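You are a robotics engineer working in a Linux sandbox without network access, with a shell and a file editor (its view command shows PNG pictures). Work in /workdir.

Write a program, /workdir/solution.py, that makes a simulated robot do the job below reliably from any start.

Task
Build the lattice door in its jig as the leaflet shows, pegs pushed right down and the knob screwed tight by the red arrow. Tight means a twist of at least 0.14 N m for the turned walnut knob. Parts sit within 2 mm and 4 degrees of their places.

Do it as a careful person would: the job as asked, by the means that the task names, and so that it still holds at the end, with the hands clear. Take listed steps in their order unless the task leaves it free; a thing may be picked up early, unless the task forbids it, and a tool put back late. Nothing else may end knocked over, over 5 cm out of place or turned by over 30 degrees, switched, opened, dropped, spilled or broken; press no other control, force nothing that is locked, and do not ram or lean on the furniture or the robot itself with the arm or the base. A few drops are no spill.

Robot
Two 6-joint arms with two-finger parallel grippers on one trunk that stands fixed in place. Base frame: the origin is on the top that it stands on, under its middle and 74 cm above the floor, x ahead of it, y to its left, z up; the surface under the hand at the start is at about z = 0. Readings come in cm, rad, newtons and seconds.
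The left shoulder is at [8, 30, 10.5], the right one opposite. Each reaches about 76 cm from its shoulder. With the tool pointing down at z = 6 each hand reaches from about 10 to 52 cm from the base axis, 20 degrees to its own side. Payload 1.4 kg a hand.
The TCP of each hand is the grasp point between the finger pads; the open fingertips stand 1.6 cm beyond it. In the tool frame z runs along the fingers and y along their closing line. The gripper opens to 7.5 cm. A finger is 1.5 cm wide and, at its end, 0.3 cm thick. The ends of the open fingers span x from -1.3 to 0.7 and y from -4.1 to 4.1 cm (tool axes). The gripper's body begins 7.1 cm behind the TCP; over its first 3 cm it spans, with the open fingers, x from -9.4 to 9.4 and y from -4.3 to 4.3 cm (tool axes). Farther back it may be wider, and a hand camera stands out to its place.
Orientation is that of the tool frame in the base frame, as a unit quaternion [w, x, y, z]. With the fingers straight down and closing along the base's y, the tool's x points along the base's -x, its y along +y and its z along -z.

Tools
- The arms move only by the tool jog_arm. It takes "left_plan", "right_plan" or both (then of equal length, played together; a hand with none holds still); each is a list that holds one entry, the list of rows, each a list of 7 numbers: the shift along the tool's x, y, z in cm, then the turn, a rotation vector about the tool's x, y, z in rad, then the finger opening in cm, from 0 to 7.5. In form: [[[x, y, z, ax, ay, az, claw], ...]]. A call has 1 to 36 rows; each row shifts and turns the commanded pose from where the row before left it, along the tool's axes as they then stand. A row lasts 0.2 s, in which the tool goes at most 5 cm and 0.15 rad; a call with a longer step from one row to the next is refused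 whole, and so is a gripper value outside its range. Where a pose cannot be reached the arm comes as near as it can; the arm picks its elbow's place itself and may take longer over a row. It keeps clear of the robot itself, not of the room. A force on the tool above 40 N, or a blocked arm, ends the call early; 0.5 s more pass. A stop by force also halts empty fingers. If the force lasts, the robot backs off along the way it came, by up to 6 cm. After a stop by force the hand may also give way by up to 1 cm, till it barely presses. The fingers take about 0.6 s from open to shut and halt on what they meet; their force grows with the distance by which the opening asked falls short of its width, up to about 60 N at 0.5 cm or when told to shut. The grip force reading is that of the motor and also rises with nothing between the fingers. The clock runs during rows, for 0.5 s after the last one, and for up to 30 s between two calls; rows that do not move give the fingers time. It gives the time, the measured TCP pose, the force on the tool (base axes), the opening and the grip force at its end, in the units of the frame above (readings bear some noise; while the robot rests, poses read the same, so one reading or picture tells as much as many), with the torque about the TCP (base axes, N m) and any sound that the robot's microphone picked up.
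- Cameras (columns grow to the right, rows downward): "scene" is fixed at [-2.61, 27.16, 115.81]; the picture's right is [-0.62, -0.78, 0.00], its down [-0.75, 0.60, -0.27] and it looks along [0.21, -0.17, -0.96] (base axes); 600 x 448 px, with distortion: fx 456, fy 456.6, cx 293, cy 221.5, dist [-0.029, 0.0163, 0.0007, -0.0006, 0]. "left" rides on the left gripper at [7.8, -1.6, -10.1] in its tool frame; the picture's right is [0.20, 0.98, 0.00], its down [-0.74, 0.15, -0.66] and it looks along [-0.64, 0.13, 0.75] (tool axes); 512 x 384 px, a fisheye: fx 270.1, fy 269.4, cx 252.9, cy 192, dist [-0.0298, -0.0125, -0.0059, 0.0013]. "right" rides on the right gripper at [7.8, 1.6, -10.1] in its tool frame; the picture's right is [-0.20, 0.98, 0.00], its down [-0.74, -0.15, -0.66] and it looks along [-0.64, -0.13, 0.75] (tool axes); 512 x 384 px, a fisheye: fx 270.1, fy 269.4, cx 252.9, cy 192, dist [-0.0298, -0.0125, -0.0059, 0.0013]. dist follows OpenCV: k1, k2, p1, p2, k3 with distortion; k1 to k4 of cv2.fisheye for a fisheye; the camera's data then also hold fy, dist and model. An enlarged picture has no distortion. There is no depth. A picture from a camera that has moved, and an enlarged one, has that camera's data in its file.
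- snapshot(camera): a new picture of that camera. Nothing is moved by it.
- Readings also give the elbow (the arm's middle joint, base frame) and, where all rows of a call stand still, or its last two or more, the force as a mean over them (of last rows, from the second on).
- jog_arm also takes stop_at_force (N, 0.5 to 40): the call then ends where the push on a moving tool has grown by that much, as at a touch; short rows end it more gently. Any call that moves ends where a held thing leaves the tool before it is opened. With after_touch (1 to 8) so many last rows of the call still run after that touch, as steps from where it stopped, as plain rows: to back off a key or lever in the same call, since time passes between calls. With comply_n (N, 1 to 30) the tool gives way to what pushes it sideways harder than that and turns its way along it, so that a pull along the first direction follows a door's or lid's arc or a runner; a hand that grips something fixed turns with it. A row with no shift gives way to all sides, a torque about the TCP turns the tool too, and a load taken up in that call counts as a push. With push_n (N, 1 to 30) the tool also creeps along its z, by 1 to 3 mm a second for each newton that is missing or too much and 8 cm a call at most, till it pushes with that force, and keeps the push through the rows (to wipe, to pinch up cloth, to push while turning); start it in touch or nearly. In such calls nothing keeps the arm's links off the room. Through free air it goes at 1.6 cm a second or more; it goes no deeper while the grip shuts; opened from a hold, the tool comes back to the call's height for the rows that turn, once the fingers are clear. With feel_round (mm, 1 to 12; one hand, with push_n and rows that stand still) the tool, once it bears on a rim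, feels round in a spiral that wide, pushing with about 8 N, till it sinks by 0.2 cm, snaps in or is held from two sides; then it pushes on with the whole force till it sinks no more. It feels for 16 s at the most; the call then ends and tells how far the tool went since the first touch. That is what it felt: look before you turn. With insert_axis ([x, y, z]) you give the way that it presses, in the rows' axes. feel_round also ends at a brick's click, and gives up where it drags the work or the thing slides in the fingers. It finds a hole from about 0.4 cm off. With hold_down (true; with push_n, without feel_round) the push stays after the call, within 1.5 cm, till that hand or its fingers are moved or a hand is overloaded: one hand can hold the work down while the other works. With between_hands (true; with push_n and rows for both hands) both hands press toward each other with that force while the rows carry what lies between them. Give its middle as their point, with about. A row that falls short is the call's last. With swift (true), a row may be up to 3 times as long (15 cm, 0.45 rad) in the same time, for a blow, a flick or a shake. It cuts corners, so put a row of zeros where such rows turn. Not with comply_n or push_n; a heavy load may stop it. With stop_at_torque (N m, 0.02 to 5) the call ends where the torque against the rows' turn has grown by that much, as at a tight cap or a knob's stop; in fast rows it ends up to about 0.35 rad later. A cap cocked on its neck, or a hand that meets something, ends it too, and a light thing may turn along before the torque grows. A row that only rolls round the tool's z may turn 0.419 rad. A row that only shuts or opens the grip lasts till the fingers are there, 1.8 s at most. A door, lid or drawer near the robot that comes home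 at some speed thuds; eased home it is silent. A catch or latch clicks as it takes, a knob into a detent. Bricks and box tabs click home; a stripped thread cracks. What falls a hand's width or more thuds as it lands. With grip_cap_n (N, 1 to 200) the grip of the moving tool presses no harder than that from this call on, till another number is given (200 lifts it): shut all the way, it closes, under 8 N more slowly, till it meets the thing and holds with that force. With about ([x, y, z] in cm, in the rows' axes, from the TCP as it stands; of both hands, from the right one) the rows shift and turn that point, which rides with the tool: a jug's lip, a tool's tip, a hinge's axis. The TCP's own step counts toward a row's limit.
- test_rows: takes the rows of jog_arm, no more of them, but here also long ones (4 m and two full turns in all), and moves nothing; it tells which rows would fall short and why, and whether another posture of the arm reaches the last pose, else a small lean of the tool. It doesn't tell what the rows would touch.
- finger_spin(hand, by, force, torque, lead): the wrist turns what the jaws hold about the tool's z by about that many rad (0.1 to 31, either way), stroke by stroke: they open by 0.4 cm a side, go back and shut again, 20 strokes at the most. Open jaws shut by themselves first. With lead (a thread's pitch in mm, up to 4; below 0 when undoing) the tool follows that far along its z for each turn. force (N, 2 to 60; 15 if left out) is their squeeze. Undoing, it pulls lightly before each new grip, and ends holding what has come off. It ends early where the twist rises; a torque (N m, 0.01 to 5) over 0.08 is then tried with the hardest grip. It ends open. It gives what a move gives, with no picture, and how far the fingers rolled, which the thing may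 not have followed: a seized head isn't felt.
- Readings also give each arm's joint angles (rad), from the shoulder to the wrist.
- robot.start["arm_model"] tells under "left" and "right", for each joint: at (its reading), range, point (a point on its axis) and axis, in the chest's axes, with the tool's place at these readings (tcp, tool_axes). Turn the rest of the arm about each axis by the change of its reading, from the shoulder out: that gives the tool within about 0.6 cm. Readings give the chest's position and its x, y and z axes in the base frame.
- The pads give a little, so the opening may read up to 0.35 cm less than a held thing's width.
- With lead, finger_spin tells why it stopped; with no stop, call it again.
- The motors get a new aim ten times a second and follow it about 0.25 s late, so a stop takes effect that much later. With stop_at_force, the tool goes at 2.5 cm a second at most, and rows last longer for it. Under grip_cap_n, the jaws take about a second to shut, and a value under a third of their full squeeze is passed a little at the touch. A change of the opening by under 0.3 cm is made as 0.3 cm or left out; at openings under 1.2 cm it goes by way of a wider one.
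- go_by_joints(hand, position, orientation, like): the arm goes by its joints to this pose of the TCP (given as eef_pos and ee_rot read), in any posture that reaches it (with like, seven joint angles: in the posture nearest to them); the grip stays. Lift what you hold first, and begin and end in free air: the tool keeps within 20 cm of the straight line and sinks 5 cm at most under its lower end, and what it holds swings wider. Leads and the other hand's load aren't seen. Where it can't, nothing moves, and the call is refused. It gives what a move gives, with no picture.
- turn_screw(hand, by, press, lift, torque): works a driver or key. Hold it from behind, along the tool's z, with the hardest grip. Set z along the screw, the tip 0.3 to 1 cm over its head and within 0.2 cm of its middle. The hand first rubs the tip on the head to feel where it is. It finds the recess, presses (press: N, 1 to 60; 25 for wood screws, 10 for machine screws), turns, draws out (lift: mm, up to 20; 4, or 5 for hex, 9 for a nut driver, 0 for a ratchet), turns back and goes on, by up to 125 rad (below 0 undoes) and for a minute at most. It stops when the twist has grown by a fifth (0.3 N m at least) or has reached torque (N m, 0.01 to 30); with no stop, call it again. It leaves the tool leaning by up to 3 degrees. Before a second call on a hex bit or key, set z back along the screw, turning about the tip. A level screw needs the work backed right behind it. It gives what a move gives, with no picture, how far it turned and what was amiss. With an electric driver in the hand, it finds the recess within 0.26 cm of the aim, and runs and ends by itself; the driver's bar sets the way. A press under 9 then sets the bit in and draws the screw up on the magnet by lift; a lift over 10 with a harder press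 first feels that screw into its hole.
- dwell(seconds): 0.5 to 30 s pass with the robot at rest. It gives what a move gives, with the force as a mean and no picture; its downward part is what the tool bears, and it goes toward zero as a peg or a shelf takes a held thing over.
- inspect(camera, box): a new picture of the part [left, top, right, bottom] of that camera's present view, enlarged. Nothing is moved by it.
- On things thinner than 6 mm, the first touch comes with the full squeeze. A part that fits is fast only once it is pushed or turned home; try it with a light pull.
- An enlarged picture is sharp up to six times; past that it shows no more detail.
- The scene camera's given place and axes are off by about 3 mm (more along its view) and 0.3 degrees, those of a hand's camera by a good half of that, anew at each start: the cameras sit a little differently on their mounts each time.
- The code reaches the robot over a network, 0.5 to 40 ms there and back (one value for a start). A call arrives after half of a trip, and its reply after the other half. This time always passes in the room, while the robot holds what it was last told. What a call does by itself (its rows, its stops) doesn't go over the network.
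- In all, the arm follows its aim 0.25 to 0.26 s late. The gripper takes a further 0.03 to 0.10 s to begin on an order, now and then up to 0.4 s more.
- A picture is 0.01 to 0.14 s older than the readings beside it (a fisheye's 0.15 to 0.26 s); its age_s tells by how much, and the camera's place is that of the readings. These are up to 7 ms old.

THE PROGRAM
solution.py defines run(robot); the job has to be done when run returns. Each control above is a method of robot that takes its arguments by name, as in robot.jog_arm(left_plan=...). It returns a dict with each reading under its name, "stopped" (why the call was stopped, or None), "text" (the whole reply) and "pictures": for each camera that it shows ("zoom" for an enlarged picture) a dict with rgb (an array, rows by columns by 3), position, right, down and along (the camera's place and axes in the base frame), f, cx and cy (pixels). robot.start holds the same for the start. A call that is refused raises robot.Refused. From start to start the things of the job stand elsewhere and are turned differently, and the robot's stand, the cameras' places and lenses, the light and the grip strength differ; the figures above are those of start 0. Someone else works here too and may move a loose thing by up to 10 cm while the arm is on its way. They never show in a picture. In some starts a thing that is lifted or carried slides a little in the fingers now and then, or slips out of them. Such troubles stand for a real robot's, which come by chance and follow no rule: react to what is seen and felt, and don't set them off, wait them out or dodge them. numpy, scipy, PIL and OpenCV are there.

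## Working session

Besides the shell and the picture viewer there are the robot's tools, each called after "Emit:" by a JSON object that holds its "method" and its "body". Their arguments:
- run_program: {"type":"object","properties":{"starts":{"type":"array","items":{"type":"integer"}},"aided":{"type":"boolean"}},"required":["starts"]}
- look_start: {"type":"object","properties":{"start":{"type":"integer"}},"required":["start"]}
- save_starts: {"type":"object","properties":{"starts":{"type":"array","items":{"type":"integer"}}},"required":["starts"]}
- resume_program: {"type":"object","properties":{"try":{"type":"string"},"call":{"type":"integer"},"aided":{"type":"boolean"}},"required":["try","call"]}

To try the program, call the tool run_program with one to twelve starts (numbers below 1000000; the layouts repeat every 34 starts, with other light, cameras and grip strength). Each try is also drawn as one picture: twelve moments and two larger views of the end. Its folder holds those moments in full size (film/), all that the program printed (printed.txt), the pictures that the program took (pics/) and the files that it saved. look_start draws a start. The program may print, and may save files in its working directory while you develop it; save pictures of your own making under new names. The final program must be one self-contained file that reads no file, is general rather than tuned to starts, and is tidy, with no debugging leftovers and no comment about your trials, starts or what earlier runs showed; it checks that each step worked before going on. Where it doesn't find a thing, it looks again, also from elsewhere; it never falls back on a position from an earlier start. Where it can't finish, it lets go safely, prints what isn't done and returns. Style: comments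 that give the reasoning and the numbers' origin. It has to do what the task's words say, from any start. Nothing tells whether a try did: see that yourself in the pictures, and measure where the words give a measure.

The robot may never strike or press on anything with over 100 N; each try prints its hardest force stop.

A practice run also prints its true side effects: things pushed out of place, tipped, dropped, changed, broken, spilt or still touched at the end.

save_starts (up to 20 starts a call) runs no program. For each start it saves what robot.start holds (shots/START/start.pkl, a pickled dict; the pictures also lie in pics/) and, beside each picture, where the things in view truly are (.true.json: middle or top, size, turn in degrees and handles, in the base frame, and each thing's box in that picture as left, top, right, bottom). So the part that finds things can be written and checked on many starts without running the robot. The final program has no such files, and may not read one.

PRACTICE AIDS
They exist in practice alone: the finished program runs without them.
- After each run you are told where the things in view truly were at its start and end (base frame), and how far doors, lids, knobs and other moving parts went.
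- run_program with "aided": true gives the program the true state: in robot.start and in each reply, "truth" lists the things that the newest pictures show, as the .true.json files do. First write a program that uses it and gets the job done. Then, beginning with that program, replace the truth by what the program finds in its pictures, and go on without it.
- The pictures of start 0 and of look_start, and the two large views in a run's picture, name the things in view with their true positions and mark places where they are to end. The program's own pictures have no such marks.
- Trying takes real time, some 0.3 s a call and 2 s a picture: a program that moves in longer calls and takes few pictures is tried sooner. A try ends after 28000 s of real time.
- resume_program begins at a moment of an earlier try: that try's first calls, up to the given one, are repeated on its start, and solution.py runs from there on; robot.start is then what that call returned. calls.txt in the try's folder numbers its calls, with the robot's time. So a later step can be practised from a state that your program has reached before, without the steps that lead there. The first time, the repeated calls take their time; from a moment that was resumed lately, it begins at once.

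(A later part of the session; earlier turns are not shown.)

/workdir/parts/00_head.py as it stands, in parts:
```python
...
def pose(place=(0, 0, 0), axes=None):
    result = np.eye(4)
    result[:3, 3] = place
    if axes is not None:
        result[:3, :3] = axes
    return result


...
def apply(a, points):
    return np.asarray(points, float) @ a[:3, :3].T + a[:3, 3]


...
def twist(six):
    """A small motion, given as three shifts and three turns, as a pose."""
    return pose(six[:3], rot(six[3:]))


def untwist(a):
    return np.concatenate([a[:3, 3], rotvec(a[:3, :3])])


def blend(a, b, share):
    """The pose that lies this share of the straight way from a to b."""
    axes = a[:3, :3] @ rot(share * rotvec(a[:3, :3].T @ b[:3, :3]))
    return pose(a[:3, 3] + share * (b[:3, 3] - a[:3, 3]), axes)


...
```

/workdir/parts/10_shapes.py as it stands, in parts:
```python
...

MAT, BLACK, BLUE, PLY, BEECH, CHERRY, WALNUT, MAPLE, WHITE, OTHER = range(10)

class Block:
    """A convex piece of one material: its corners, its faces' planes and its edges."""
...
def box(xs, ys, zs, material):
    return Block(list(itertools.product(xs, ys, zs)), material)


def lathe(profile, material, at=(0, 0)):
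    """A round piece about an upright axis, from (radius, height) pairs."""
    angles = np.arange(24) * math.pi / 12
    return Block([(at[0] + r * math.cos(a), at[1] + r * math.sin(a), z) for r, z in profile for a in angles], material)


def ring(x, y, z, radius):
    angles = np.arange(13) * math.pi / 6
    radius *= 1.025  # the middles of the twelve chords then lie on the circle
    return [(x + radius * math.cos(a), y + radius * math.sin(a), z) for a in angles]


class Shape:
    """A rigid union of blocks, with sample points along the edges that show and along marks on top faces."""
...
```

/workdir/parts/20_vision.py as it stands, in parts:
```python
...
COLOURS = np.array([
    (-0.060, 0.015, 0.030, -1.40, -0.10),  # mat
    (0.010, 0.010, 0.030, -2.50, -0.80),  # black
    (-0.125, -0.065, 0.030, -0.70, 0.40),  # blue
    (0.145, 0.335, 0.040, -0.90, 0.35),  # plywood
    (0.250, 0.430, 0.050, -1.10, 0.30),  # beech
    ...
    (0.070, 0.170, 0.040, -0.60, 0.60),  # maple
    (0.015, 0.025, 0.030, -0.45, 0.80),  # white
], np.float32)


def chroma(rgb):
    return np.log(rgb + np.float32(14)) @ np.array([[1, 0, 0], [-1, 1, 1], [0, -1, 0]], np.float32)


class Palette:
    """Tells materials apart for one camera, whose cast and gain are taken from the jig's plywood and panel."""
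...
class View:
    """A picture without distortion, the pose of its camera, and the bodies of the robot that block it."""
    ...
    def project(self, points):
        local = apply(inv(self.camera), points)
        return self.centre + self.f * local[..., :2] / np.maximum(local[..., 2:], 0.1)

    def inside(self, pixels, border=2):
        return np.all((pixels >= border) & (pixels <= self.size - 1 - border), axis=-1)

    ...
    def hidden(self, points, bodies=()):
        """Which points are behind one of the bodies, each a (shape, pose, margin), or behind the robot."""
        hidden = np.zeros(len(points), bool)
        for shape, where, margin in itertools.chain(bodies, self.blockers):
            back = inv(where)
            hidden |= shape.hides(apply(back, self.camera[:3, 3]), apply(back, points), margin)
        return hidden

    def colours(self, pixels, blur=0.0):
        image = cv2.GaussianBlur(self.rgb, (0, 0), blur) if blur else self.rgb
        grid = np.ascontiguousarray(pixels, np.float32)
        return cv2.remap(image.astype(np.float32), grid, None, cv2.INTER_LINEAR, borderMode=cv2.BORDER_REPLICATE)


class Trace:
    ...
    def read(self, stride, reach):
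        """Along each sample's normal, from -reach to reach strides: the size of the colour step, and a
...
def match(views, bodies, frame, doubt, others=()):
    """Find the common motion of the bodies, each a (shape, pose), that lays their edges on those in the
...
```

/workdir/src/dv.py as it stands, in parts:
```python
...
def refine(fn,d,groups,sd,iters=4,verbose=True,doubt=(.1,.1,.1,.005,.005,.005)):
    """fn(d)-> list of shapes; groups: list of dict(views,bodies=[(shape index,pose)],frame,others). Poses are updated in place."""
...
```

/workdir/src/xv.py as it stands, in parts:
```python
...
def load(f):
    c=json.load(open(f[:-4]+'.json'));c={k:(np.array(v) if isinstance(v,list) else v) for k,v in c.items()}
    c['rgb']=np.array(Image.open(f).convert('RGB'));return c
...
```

View /workdir/tmp/a.png

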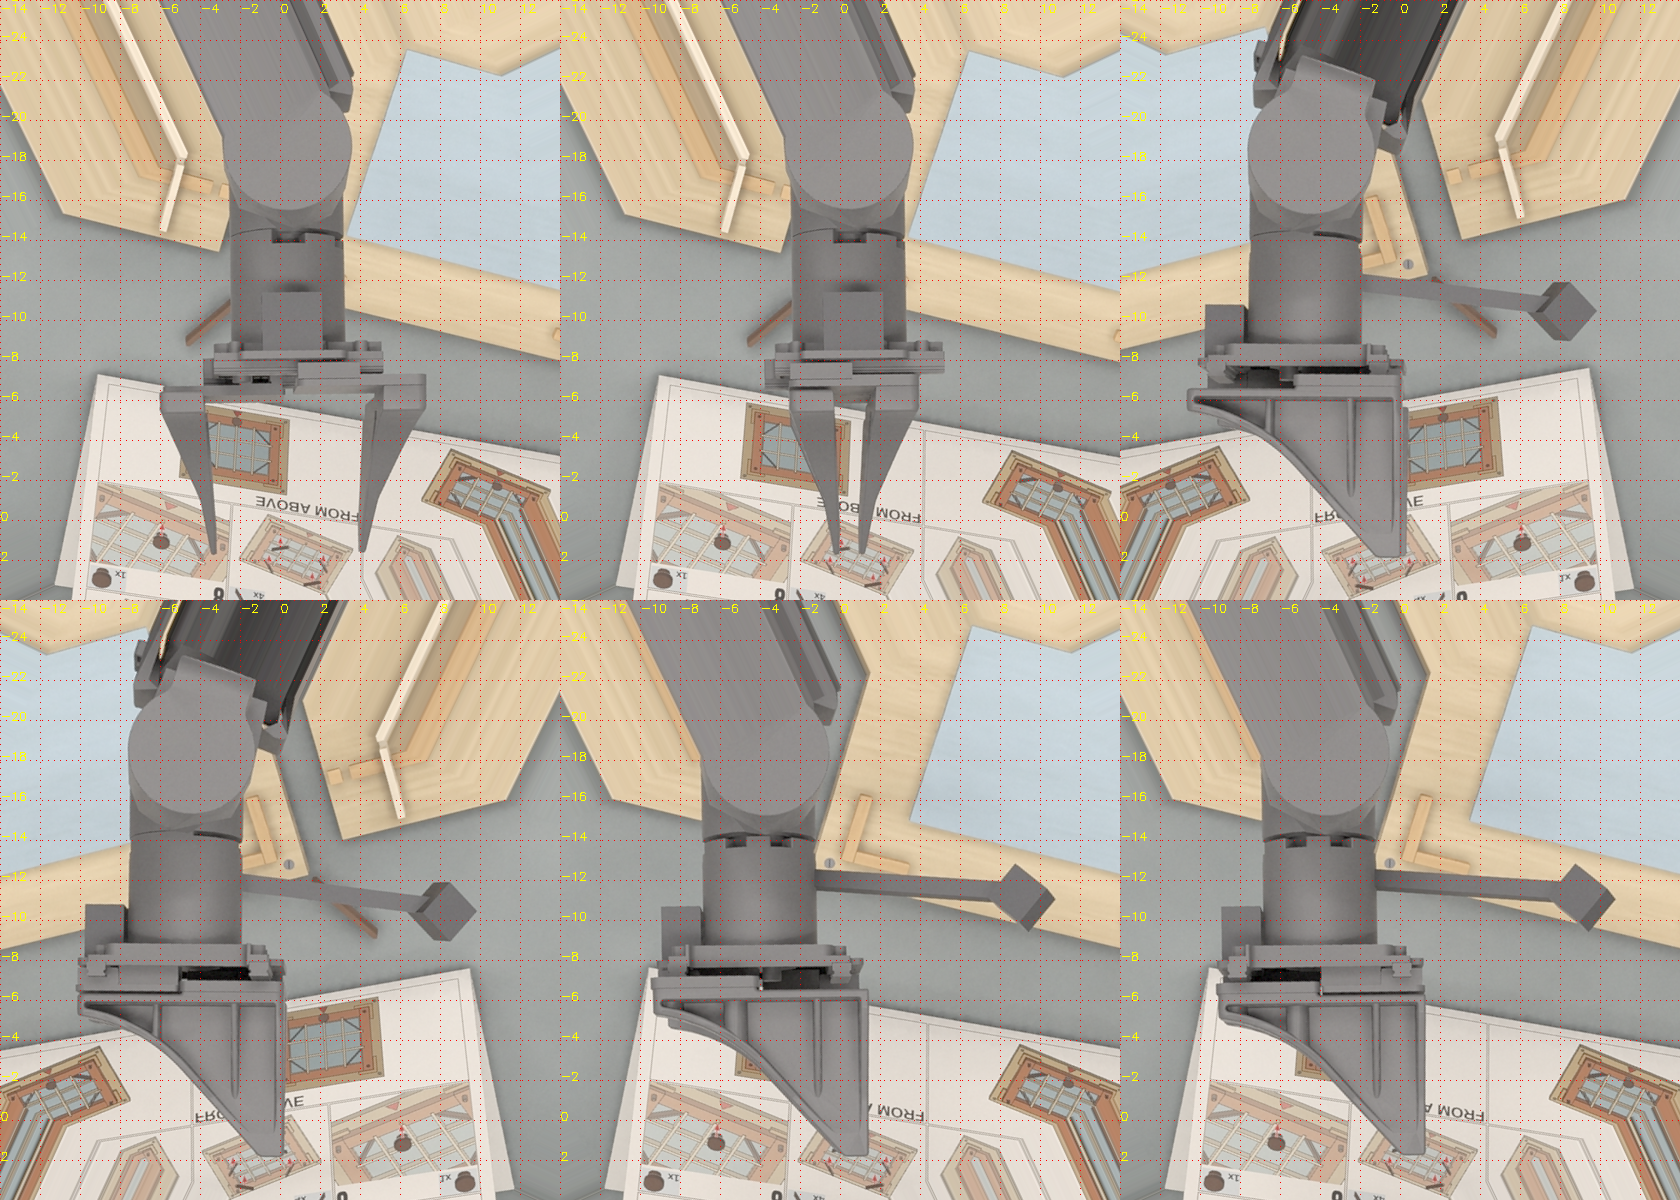

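```bash
cd /workdir
cat > parts/15_things.py <<'EOF'
# ------------------------------------------------------------------------------- the jig and the parts
# All sizes were measured in enlarged pictures of the things themselves.

BOARD = 1.2  # the jig's board, on which the door lies
STOP_X, STOP_Y = 9.935, 12.435  # inner faces of the jig's corner stops
ARROW = [(-10.3, 0, BOARD), (-12.11, 1.21, BOARD), (-12.11, -1.21, BOARD), (-10.3, 0, BOARD)]
CORNERS = list(itertools.product((-1, 1), repeat=2))


def jig_shape():
    blocks = [box((-12.5, 12.5), (-15, 15), (0, BOARD), PLY),
              box((-6.936, 6.936), (-9.44, 9.44), (BOARD, BOARD + 0.39), BLUE)]
    for a, b in CORNERS:
        for xs, ys in (((-3.99, 0.856), (0, 0.856)), ((0, 0.856), (-3.99, 0))):
            blocks.append(box(a * np.add(STOP_X, xs), b * np.add(STOP_Y, ys), (BOARD, BOARD + 0.54), BEECH))
    return Shape(blocks, [ARROW] + [ring(a * 11.41, b * 13.92, BOARD, 0.4) for a, b in CORNERS], spacing=0.53)


def teeth(half_length, notches, width):
    """The stretches of a part's length that are left between its notches."""
    ends = [-half_length] + [x + side * width / 2 for x in notches for side in (-1, 1)] + [half_length]
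    return list(zip(ends[::2], ends[1::2]))


def member_shape(half_length, lap_side, notches, studded=False, d=(2.6, 1.3, 0.8, 0.57, 0.6, 0.44, 1.3, 0.3, 0.4)):
    """A stile (its end laps below, lap_side -1) or a rail (laps above), with blind notches toward +y."""
    lap, half_width, half_height, notch, deep, hole, inset, stud, floor = d
    shoulder, back = half_length - lap, half_width - deep
    width, height = (-half_width, half_width), (-half_height, half_height)
    blocks = [box((-shoulder, shoulder), (-half_width, back), height, CHERRY),
              box((-shoulder, shoulder), (back, half_width), (-half_height, -floor), CHERRY)]
    blocks += [box(xs, (back, half_width), (-floor, half_height), CHERRY) for xs in teeth(shoulder, notches, notch)]
    blocks += [box((end * shoulder, end * half_length), width, (0, lap_side * half_height), CHERRY) for end in (-1, 1)]
    if studded:
        blocks.append(lathe([(stud, half_height), (stud, 1.5), (stud - 0.1, 1.6)], BRASS))
    top = max(0, lap_side * half_height)
    return Shape(blocks, [ring(end * (half_length - inset), 0, top, hole) for end in (-1, 1)])


def bar_shape(half_length, notch_side, notches, d=(0.25, 0.6, 0.57, 0.0)):
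    """A lattice bar, halved from above (notch_side 1) or from below (-1) where the other bars cross it."""
    half_width, half_height, notch, floor = d
    width = (-half_width, half_width)
    blocks = [box((-half_length, half_length), width, (notch_side * floor, -notch_side * half_height), MAPLE)]
    blocks += [box(xs, width, (notch_side * floor, notch_side * half_height), MAPLE)
               for xs in teeth(half_length, notches, notch)]
    return Shape(blocks)


def brace_shape(d=(3.15, 0.2, 0.6, 0.2, 0.15, 0.15)):
    """A corner brace: both ends pointed at a right angle, and eased at the bottom."""
    half_length, half_width, half_height, point, rise, ease = d
    corners = []
    for z, length in ((half_height, half_length), (rise - half_height, half_length), (-half_height, half_length - ease)):
        corners += [(a * (length - point * abs(b)), b * half_width, z) for a in (-1, 1) for b in (-1, 0, 1)]
    return Shape([Block(corners, WALNUT)], spacing=0.2)


def peg_shape(d=(0.4, 1.4, 0.1, 0.15)):
    radius, half, ease, rise = d
    return Shape([lathe([(radius - ease, -half), (radius, rise - half), (radius, half - rise), (radius - ease, half)],
                        WALNUT)], spacing=0.15)


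def knob_shape(d=(0.95, -0.9, 0.75, -0.1, 1.4, 0.4, 1.1, 1.15)):
    foot, foot_top, neck, neck_at, cap, cap_low, cap_high, crown = d
    return Shape([lathe([(foot, -1.4), (foot, foot_top), (neck, neck_at)], WALNUT),
                  lathe([(neck, neck_at), (cap, cap_low), (cap, cap_high), (crown, 1.4)], WALNUT)], spacing=0.2)


JIG = jig_shape()


EOF
python3 - <<'EOF'
import re
p='/workdir/parts/10_shapes.py';s=open(p).read()
s=s.replace("MAT, BLACK, BLUE, PLY, BEECH, CHERRY, WALNUT, MAPLE, WHITE, OTHER = range(10)","MAT, BLACK, BLUE, PLY, BEECH, CHERRY, WALNUT, MAPLE, WHITE, BRASS, OTHER = range(11)")
open(p,'w').write(s)
p='/workdir/parts/20_vision.py';s=open(p).read()
s=s.replace("""    (0.015, 0.025, 0.030, -0.45, 0.80),  # white
""","""    (0.015, 0.025, 0.030, -0.45, 0.80),  # white
    (0.220, 0.850, 0.120, -1.60, 0.50),  # brass
""")
open(p,'w').write(s)
EOF
cat > parts/30_arm.py <<'EOF'
# ---------------------------------------------------------------------------------------------- the arms

# Joint ranges and link lengths are those of robot.start["arm_model"], for an arm that stands straight up.
LOW = np.array([-2.58, -1.536, 0.035, -1.536, -1.536, -2.059])
HIGH = np.array([2.58, 2.059, 3.054, 1.536, 1.536, 2.059])
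UPPER_ARM, FOREARM, FOREARM_BEND, WRIST = 26.4, math.hypot(6, 24.5), math.atan2(6, 24.5), 7.4
HAND = np.array([4.4, 0, 16.63])
DOWN = np.diag([-1.0, 1, -1])


def forward(base, q):
    """The tool's pose at these joint angles, and the place and the axis of each joint."""
    out, side = np.array([math.cos(q[0]), math.sin(q[0]), 0]), np.array([-math.sin(q[0]), math.cos(q[0]), 0])
    pitches = np.array([q[1], q[1] + q[2] - FOREARM_BEND, q[1] + q[2] + q[3]])
    links = np.outer(np.sin(pitches), out) + np.outer(np.cos(pitches), Z)
    places = np.cumsum([base, 2 * out, UPPER_ARM * links[0], FOREARM * links[1], WRIST * links[2], 0 * Z], axis=0)
    front = math.cos(pitches[2]) * out - math.sin(pitches[2]) * Z
    axes = np.column_stack([front, side, links[2]]) @ rot(q[4] * X) @ rot(q[5] * Z)
    return pose(places[5] + axes @ HAND, axes), places, np.array([Z, side, side, side, front, axes[:, 2]])


def inverse(base, tool):
    """The joint angles for a pose of the tool, whatever their ranges; None beyond the links' reach."""
    x, y, z = (tool[:3, 3] - tool[:3, :3] @ HAND - base).tolist()
    (ax, bx, cx), (ay, by, cy), (_, _, cz) = tool[:3, :3].tolist()
    turn = math.atan2(y, x)
    c, s = math.cos(turn), math.sin(turn)
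    pitch = math.atan2(c * cx + s * cy, cz) % (2 * math.pi)
    r, z = math.hypot(x, y) - 2 - WRIST * math.sin(pitch), z - WRIST * math.cos(pitch)
    cosine = (r * r + z * z - UPPER_ARM ** 2 - FOREARM ** 2) / (2 * UPPER_ARM * FOREARM)
    if abs(cosine) > 1:
        return None
    bend = math.acos(cosine)
    shoulder = math.atan2(r, z) - math.atan2(FOREARM * math.sin(bend), UPPER_ARM + FOREARM * cosine)
    elbow = bend + FOREARM_BEND
    return np.array([turn, shoulder, elbow, pitch - shoulder - elbow, math.asin(min(1, max(-1, s * cx - c * cy))),
                     math.atan2(c * ay - s * ax, c * by - s * bx)])


def slack(q):
    """How far joint angles are from the ends of their ranges and from a stretched elbow."""
    return -1.0 if q is None else min((q - LOW).min(), (HIGH - q).min(), q[2] - FOREARM_BEND - 0.25)


# Sections of a finger from its tip up: z, back x, front x, and its inner and outer y from the pad's plane.
FINGER = np.array([(1.6, -0.39, 0.7, 0, 0.29), (-1.0, -3.16, 0.66, 0.064, 0.77),
                   (-3.5, -5.8, 0.75, 0.15, 1.8), (-5.3, -9.6, 0.8, 0.3, 2.7), (-7.0, -9.6, 0.8, 0.3, 2.7)])


def finger_shape(side, pieces):
    return Shape([Block([(x, side * y, z) for z, *xs, inner, outer in FINGER[k:k + 2] for x in xs
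                         for y in (inner, outer)], BLACK) for k in range(pieces)], spacing=0.2 if pieces == 1 else 9)


def finger_spheres():
    spheres = []
    for z in (1.45, 1.05, 0.55, -0.05, -0.8, -1.7, -2.8, -4.2, -6.0):
        back, front, inner, outer = (np.interp(-z, -FINGER[:, 0], FINGER[:, k]) for k in range(1, 5))
        r = (outer - inner) / 2
        count = math.ceil((front - back) / max(0.45, 1.8 * r))
        spheres += [(x, inner + r, z, r) for x in np.linspace(back + r, front - r, count)]
    return np.array(spheres)


FINGER_SPHERES = finger_spheres()
FINGER_TIPS = {side: finger_shape(side, 1) for side in (1, -1)}
FINGERS = {side: finger_shape(side, 4) for side in (1, -1)}
# The plate that carries the fingers, the motor behind it, and the camera on its stick.
PALM_SPHERES = np.array([(x, y, -7.5, 1.4) for x in np.linspace(-8.5, -0.4, 5) for y in np.linspace(-3.2, 3.2, 4)]
                        + [(-4.4, 0, z, 3.2) for z in (-10.5, -13.5, -16.5)] + [(-8.5, 0, -9.8, 1.7)]
                        + [(x, 0, -11.5, 1.3) for x in (0, 2, 4, 6)] + [(8.5, y, -10.8, 1.7) for y in (-1.7, 1.7)])
PALM = Shape([box((-9.8, 0.9), (-4.5, 4.5), (-8.7, -6.2), BLACK), box((-7.6, -1.2), (-3.2, 3.2), (-22, -8.7), BLACK)],
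             spacing=50)

# What makes the true pose differ from the readings, with standard deviations: offsets of the six joints,
# their sag under the hand's weight, their backlash, a shift of the base, a twist of the tool on its wrist,
# and a last twist for what all these miss, which holds only nearby.
ERRORS = np.array([0.015, 0.02, 0.02, 0.03, 0.03, 0.04] + [0.01] * 6 + [0.0008] * 6 + [0.5] * 3
                  + [0.15] * 3 + [0.01] * 3 + [0.06] * 3 + [0.003] * 3)


class Trouble(Exception):
    """A step did not work out; the job looks again and tries anew."""


def reading_pose(reply, name):
    return pose(reply[name + "_eef_pos"], Rotation.from_quat(np.roll(reply[name + "_ee_rot"], -1)).as_matrix())


def camera_pose(picture):
    axes = np.column_stack([picture["right"], picture["down"], picture["along"]])
    return pose(picture["position"], Rotation.from_matrix(axes).as_matrix())


class Arm:
    """One arm: what it was told, what it reads, and a Kalman filter's belief of where it truly is."""

    def __init__(self, robot, name):
        self.robot, self.name = robot, name
        self.base = np.array([6, 30 if name == "left" else -30, 10.5])
        self.errors, self.covariance = np.zeros(len(ERRORS)), np.diag(ERRORS ** 2)
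        self.read = self.aim = reading_pose(robot.start, name)
        self.q, self.flank = inverse(self.base, self.read), np.zeros(6)
        self.opening = self.width = robot.start[name + "_width"]
        self.lens = robot.start["pictures"][name]
        self.mount = self.given_mount = inv(self.read) @ camera_pose(self.lens)
        self.palette, self.reply, self.load = Palette(), robot.start, None

    def model(self, q):
        """The tool's true pose at these readings, and how its twist depends on the errors."""
        tool, places, axes = forward(self.base, q)
        levers = np.cross(axes, apply(tool, (-4, 0, -9)) - places)[:, 2] / [30, 30, 30, 10, 10, 10]
        bends = np.hstack([np.eye(6), np.diag(levers), np.diag(self.flank)])
        joints, base, fixed, local = np.split(self.errors, [18, 21, 27])
        tool, places, axes = forward(self.base + base, q + bends @ joints)
        tool = tool @ twist(fixed + local)
        back = np.kron(np.eye(2), tool[:3, :3].T)
        moves = back @ np.hstack([np.cross(axes, tool[:3, 3] - places), axes]).T
        return tool, np.hstack([moves @ bends, back[:, :3], np.eye(6), np.eye(6)])

    @property
    def tool(self):
        return self.model(self.q)[0]

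    def posture(self, goal):
        """The readings at which the tool is truly at the goal; None beyond reach."""
        told = goal
        for _ in range(3):
            q = inverse(self.base, told)
            if q is None:
                return None
            told = told @ inv(self.model(q)[0]) @ goal
        return inverse(self.base, told)

    def note(self, read):
        """Take in a new reading; the local error fades with the way that the tool has gone."""
        distance, angle = gap(read, self.read)
        keep = np.ones(len(ERRORS))
        keep[-6:] = math.exp(-(distance + 20 * angle + 0.1) / 12)
        self.errors = self.errors * keep
        self.covariance = self.covariance * np.outer(keep, keep) + np.diag(ERRORS ** 2 * (1 - keep ** 2))
        q = inverse(self.base, read)
        if q is not None:
            self.flank = np.clip(self.flank + (q - self.q) / 0.003, -1, 1)
            self.q = q
        self.read = read

    def took(self, reply):
        """Take in a call's reply. Where the call ended early, the robot's aim is where it now stands."""
        self.reply, self.width = reply, reply[self.name + "_width"]
        self.note(reading_pose(reply, self.name))
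        if reply["stopped"]:
            self.aim = self.read
        return reply

    def play(self, aims, opening=None, rest=1, **options):
        """Send one row for each aim, and then rows that stand still."""
        self.opening = self.opening if opening is None else float(np.clip(opening, 0, 7.5))
        aims = list(aims)
        aims += [aims[-1] if aims else self.aim] * rest
        for first in range(0, len(aims), 36):
            some = aims[first:first + 36]
            rows = [untwist(inv(a) @ b).tolist() + [self.opening] for a, b in zip([self.aim] + some, some)]
            reply = self.robot.jog_arm(**{self.name + "_plan": [rows]}, **options)
            self.aim = some[-1]
            if self.took(reply)["stopped"]:
                break
        return self.reply

    def line(self, start, end, step):
        """Aims along a straight line, at most a step (and 0.04 rad for each cm of it) apart."""
        distance, angle = gap(start, end)
        count = max(1, math.ceil(max(distance / step, angle / min(0.13, 0.04 * step + 0.01))))
        return [blend(start, end, (k + 1) / count) for k in range(count)]

    def aim_for(self, goal):
        q = self.posture(goal)
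        if slack(q) < 0:
            raise Trouble(f"the {self.name} hand cannot reach a pose")
        return forward(self.base, q)[0]

    def move(self, goal, step=1.5, **options):
        """Take the tool to a true pose along a straight line."""
        return self.play(self.line(self.aim, self.aim_for(goal), step), **options)

    def bodies(self, margin=0.15):
        """The hand as it blocks a view."""
        tool = self.tool
        return [(FINGERS[side], tool @ pose(side * self.width / 2 * Y), margin) for side in (1, -1)] + [(PALM, tool, 0.5)]

    def look(self, points=None):
        """An enlarged picture that takes in these points, as far as the lens allows, or else a wide one."""
        flat = np.array([[-0.95, -1.55], [0.95, 0.35]])
        if points is not None:
            local = apply(inv(self.tool @ self.mount), points)
            flat = np.clip(local[:, :2] / np.maximum(local[:, 2:], 1), [-1.1, -1.7], [1.1, 0.6])
        middle = np.maximum((flat.min(axis=0) + flat.max(axis=0)) / 2, -0.82)
        half = max(np.abs(flat - middle).max(), 0.14)
        # The enlargement is a square about the box, so a flat box gives its middle and its width.
        ends = middle + [[-half, 0], [half, 0]]
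        radius = np.linalg.norm(ends, axis=1, keepdims=True)
        bent = np.polyval([*self.lens["dist"][::-1], 1], np.arctan(radius) ** 2) * np.arctan(radius)
        pixels = ends / (radius + 1e-9) * bent * self.lens["f"] + [self.lens["cx"], self.lens["cy"]]
        height, width = self.lens["rgb"].shape[:2]
        (left, right), row = np.clip(pixels[:, 0], 0, width), float(np.clip(pixels[:, 1].mean(), 0, height - 2))
        picture = self.robot.inspect(camera=self.name, box=[float(left), row, float(right), row + 2])["pictures"]["zoom"]
        self.note(camera_pose(picture) @ inv(self.given_mount))
        return View(picture, self.tool @ self.mount, self.palette, self.bodies())

    def locate(self, views, bodies, others=()):
        """Correct the belief from views, all taken here, of bodies whose places are known."""
        tool, slope = self.model(self.q)
        prior = slope @ self.covariance @ slope.T
        fit = match(views, bodies, tool, 2 * prior + np.diag([0.05] * 3 + [0.002] * 3) ** 2, others)
        if fit.score < 0.2 or fit.support < 25:
            return None
        # Errors of the models do not average out over an edge, so the fit is trusted less than it claims.
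        noise = 4 * fit.covariance + np.diag([0.003] * 3 + [0.0002] * 3) ** 2
        gain = self.covariance @ slope.T @ np.linalg.inv(prior + noise)
        self.errors = self.errors + gain @ untwist(inv(tool) @ inv(fit.motion) @ tool)
        self.covariance = self.covariance - gain @ slope @ self.covariance
        self.covariance = (self.covariance + self.covariance.T) / 2
        for view in views:
            view.camera, view.blockers = self.tool @ self.mount, self.bodies()
        return fit

    def find_mount(self):
        """Learn how the camera sits on the hand from the outlines of the open fingertips."""
        tool = self.tool
        tips = [(FINGER_TIPS[side], tool @ pose(side * self.width / 2 * Y)) for side in (1, -1)]
        view = self.look(apply(tool, [(0, side * (self.width / 2 + 1.5), z) for side in (1, -1) for z in (-1, 2)]))
        roots = [(PALM, tool @ pose((1.5, side * 3, 5.3)), 0) for side in (1, -1)]
        view.blockers = []
        fit = match([view], tips, tool, [0.2] * 3 + [0.003] * 3, roots)
        self.mount = inv(tool) @ inv(fit.motion) @ tool @ self.mount
        return fit


EOF
cat > build.py <<'EOF'
import glob,sys,re
src=''.join(open(f).read() for f in sorted(glob.glob('/workdir/parts/*.py')))
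args=sys.argv[1:]
if args and args[0]=='final':
    src=''.join(l for l in src.splitlines(True) if '#DBG' not in l)
else:
    src+='\n'+open('/workdir/src/dbg.py').read()
    for a in args: src+='\n'+open(a).read()
open('/workdir/solution.py','w').write(src.rstrip()+'\n')
compile(src,'solution.py','exec')
EOF
cat > src/dbg.py <<'EOF'
import pickle, time
from PIL import Image
np.set_printoptions(precision=3,suppress=True,linewidth=200)
def draw(view,traces=(),k=1,gain=1.3):
    im=cv2.resize(np.clip(view.rgb*gain,0,255).astype(np.uint8),None,fx=k,fy=k,interpolation=cv2.INTER_CUBIC)
    for t in traces:
        if t.view is not view: continue
        ag=getattr(t,'agreed',np.ones(len(t.pixels)))
        for p,a in zip(t.pixels,ag):
            cv2.circle(im,tuple(int(round(x)) for x in ((p+.5)*k-.5)*16),16,(0,255,0) if a>.3 else (255,255,0) if a>.1 else (255,0,0),-1,cv2.LINE_AA,4)
    return im
_n=[0]
def dump(tag,view,*fits):
    _n[0]+=1
    Image.fromarray(draw(view,[t for f in fits if f for t in f.traces])).save('d%04d_%s.jpg'%(_n[0],tag),quality=88)
def deg(six): return np.r_[six[:3],np.degrees(six[3:])]
EOF
cat > src/e4.py <<'EOF'
def scene_view(robot,pal,points=None):
    lens=robot.start['pictures']['scene'];h,w=lens['rgb'].shape[:2];b=[0,0,w,h]
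    if points is not None:
        uv=View(lens,camera_pose(lens),None).project(points)
        b=[*np.clip(uv.min(0),0,[w-8,h-8]).tolist(),*np.clip(uv.max(0),8,[w,h]).tolist()]
    p=robot.inspect(camera='scene',box=b)['pictures']['zoom']
    return View(p,camera_pose(p),pal)
def rough_jig(view):
    xs,ys=np.arange(5,65,.5),np.arange(-60,60,.5)
    P=np.stack([*np.meshgrid(xs,ys,indexing='ij'),np.full((len(xs),len(ys)),1.4)],-1)
    c=chroma(view.colours(view.project(P)));span=COLOURS[PLY,:2]-COLOURS[BLUE,:2]
    warm=(c[...,:2]@span/(span@span)).astype(np.float32)
    def mean(dx,dy,sx,sy): return np.roll(cv2.blur(warm,(int(sy*2)|1,int(sx*2)|1)),(-int(dx*2),-int(dy*2)),(0,1))
    ring_=np.array([mean(a*9.7,0,4,20) for a in(-1,1)]+[mean(0,a*12.2,16,4) for a in(-1,1)])
    s=(ring_.min(0)+ring_.mean(0))/2-mean(0,0,13,18)
    i,j=np.unravel_index(s.argmax(),s.shape)
    return pose((xs[i],ys[j],0)),s.max()
def learn(view,T):
    g=np.array([(x,y,BOARD) for x in np.arange(-11,11.1,.5) for y in np.arange(-13,13.1,.5)])
    out=[]
    for m in ((abs(g[:,0])>7.8)&(abs(g[:,1])<7.5)|(abs(g[:,1])>10.2)&(abs(g[:,0])<5),(abs(g[:,0])<6)&(abs(g[:,1])<8.5)):
        P=apply(T,g[m]);P=P[view.inside(view.project(P))&~view.hidden(P)]
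        out.append(np.median(view.colours(view.project(P)[None])[0],axis=0))
    view.palette.learn(*out)
def jmove(A,goal,step=3.5):
    q1=A.posture(goal);q0=inverse(A.base,A.aim)
    fine=[forward(A.base,q0+(q1-q0)*t)[0] for t in np.linspace(0,1,21)]
    g=np.array([gap(a,b) for a,b in zip(fine,fine[1:])]).max(0)*20
    n=max(2,math.ceil(max(g[0]/step,g[1]/.13)))
    return A.play([forward(A.base,q0+(q1-q0)*(k+1)/n)[0] for k in range(n)],rest=2)
def run(robot):
    arms=[Arm(robot,n) for n in('left','right')];rng=np.random.default_rng(1)
    def park(A,az=0): jmove(A,forward(A.base,[az,-.5,2.05,1.4,0,0])[0])
    for A in arms: park(A,A.q[0])
    pal=Palette();v=scene_view(robot,pal);T,s=rough_jig(v)
    v=scene_view(robot,pal,apply(T,[(a*15,b*18,0) for a,b in CORNERS]));learn(v,T)
    f=match([v],[(JIG,T)],T,[.7,.7,.001,1e-4,1e-4,.04]);T=f.motion@T;dump('scene',v,f)
    print('jig',s,deg(untwist(T)),f.score,pal.offset,pal.gain);data=[]
    for A in arms:
        n=0;tries=0;t0=time.time()
        while n<24 and tries<20000:
            tries+=1
            q=rng.uniform([-1.6,-.3,.8,0,-.6,-1.9],[1.6,1.2,2.4,1.4,.6,1.9]);G=forward(A.base,q)[0]
            if G[2,2]>-.75 or not 8<G[2,3]<20 or G[0,3]>50 or G[0,3]<18 or abs(G[1,3])>33 or slack(A.posture(G))<.05: continue
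            if np.linalg.norm(G[:2,3]-arms[A is arms[0]].tool[:2,3])<24: continue
            L=apply(inv(G@A.mount),apply(T,[(a*7,b*9.5,1.6) for a,b in CORNERS]));fl=L[:,:2]/L[:,2:]
            if ((L[:,2]>0)&(abs(fl[:,0])<.9)&(fl[:,1]>-1.4)&(fl[:,1]<0)).sum()<(4 if n<2 and tries<5000 else 2): continue
            jmove(A,G);v=A.look()
            if n==0:
                learn(v,T);m0=A.mount;f=A.find_mount();dump('mount',f.traces[0].view,f);print(A.name,'mount',deg(untwist(A.mount@inv(m0))),f.score,A.palette.offset,A.palette.gain);v=A.look()
            t=A.tool;f=A.locate([v],[(JIG,T)])
            if n<2 or f is None: dump('cal',v,f)
            if f is None: print('fail',n)
            else:
                if n<6 or n>21: print(n,'%.2f %d'%(f.score,f.support),deg(untwist(inv(t)@A.tool)))
                data.append((A.name,A.q,A.flank,A.aim,A.read,inv(f.motion)@t,f.covariance,f.score))
            n+=1
        print(np.degrees(A.errors[:18]),A.errors[18:],time.time()-t0)
        park(A)
    pickle.dump(data,open('data.pkl','wb'))
EOF
python3 build.py src/e4.py && python3 -c "
import pickle;s=pickle.load(open('/workdir/shots/0/start.pkl','rb'));print({k:v for k,v in s['pictures']['left'].items() if k!='rgb'})
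import time;t=time.time();exec(open('/workdir/solution.py').read());print(time.time()-t)
b=np.array([6,30,10.5]);T=reading_pose(s,'left');q=inverse(b,T);print(q,forward(b,q)[0]-T);print(forward(b,[0,-.5,2.05,1.4,0,0]))"
```

```text
{'position': array([32.12, 28.18, 21.04]), 'right': array([-0.2014,  0.9795, -0.    ]), 'down': array([0.7518, 0.1545, 0.641 ]), 'along': array([ 0.6279,  0.1291, -0.7675]), 'f': 270.1, 'cx': 252.9, 'cy': 192.0, 'fy': 269.4, 'dist': array([-0.0298, -0.0125, -0.0059,  0.0013]), 'model': 'fisheye', 'age_s': 0.228}
0.7623281478881836
[-0.006  0.45   1.343  1.37   0.004 -0.006] [[ 0.  0.  0. -0.]
 [ 0. -0. -0.  0.]
 [-0. -0.  0. -0.]
 [ 0.  0.  0.  0.]]
(array([[-0.982,  0.   ,  0.19 , 19.969],
       [ 0.   ,  1.   ,  0.   , 30.   ],
       [-0.19 ,  0.   , -0.982, 15.748],
       [ 0.   ,  0.   ,  0.   ,  1.   ]]), array([[ 6.   , 30.   , 10.5  ],
       [ 8.   , 30.   , 10.5  ],
       [-4.657, 30.   , 33.668],
       [19.713, 30.   , 40.176],
       [21.122, 30.   , 32.912],
       [21.122, 30.   , 32.912]]), array([[ 0.   ,  0.   ,  1.   ],
       [-0.   ,  1.   ,  0.   ],
       [-0.   ,  1.   ,  0.   ],
       [-0.   ,  1.   ,  0.   ],
       [-0.982, -0.   , -0.19 ],
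       [ 0.19 ,  0.   , -0.982]]))
```

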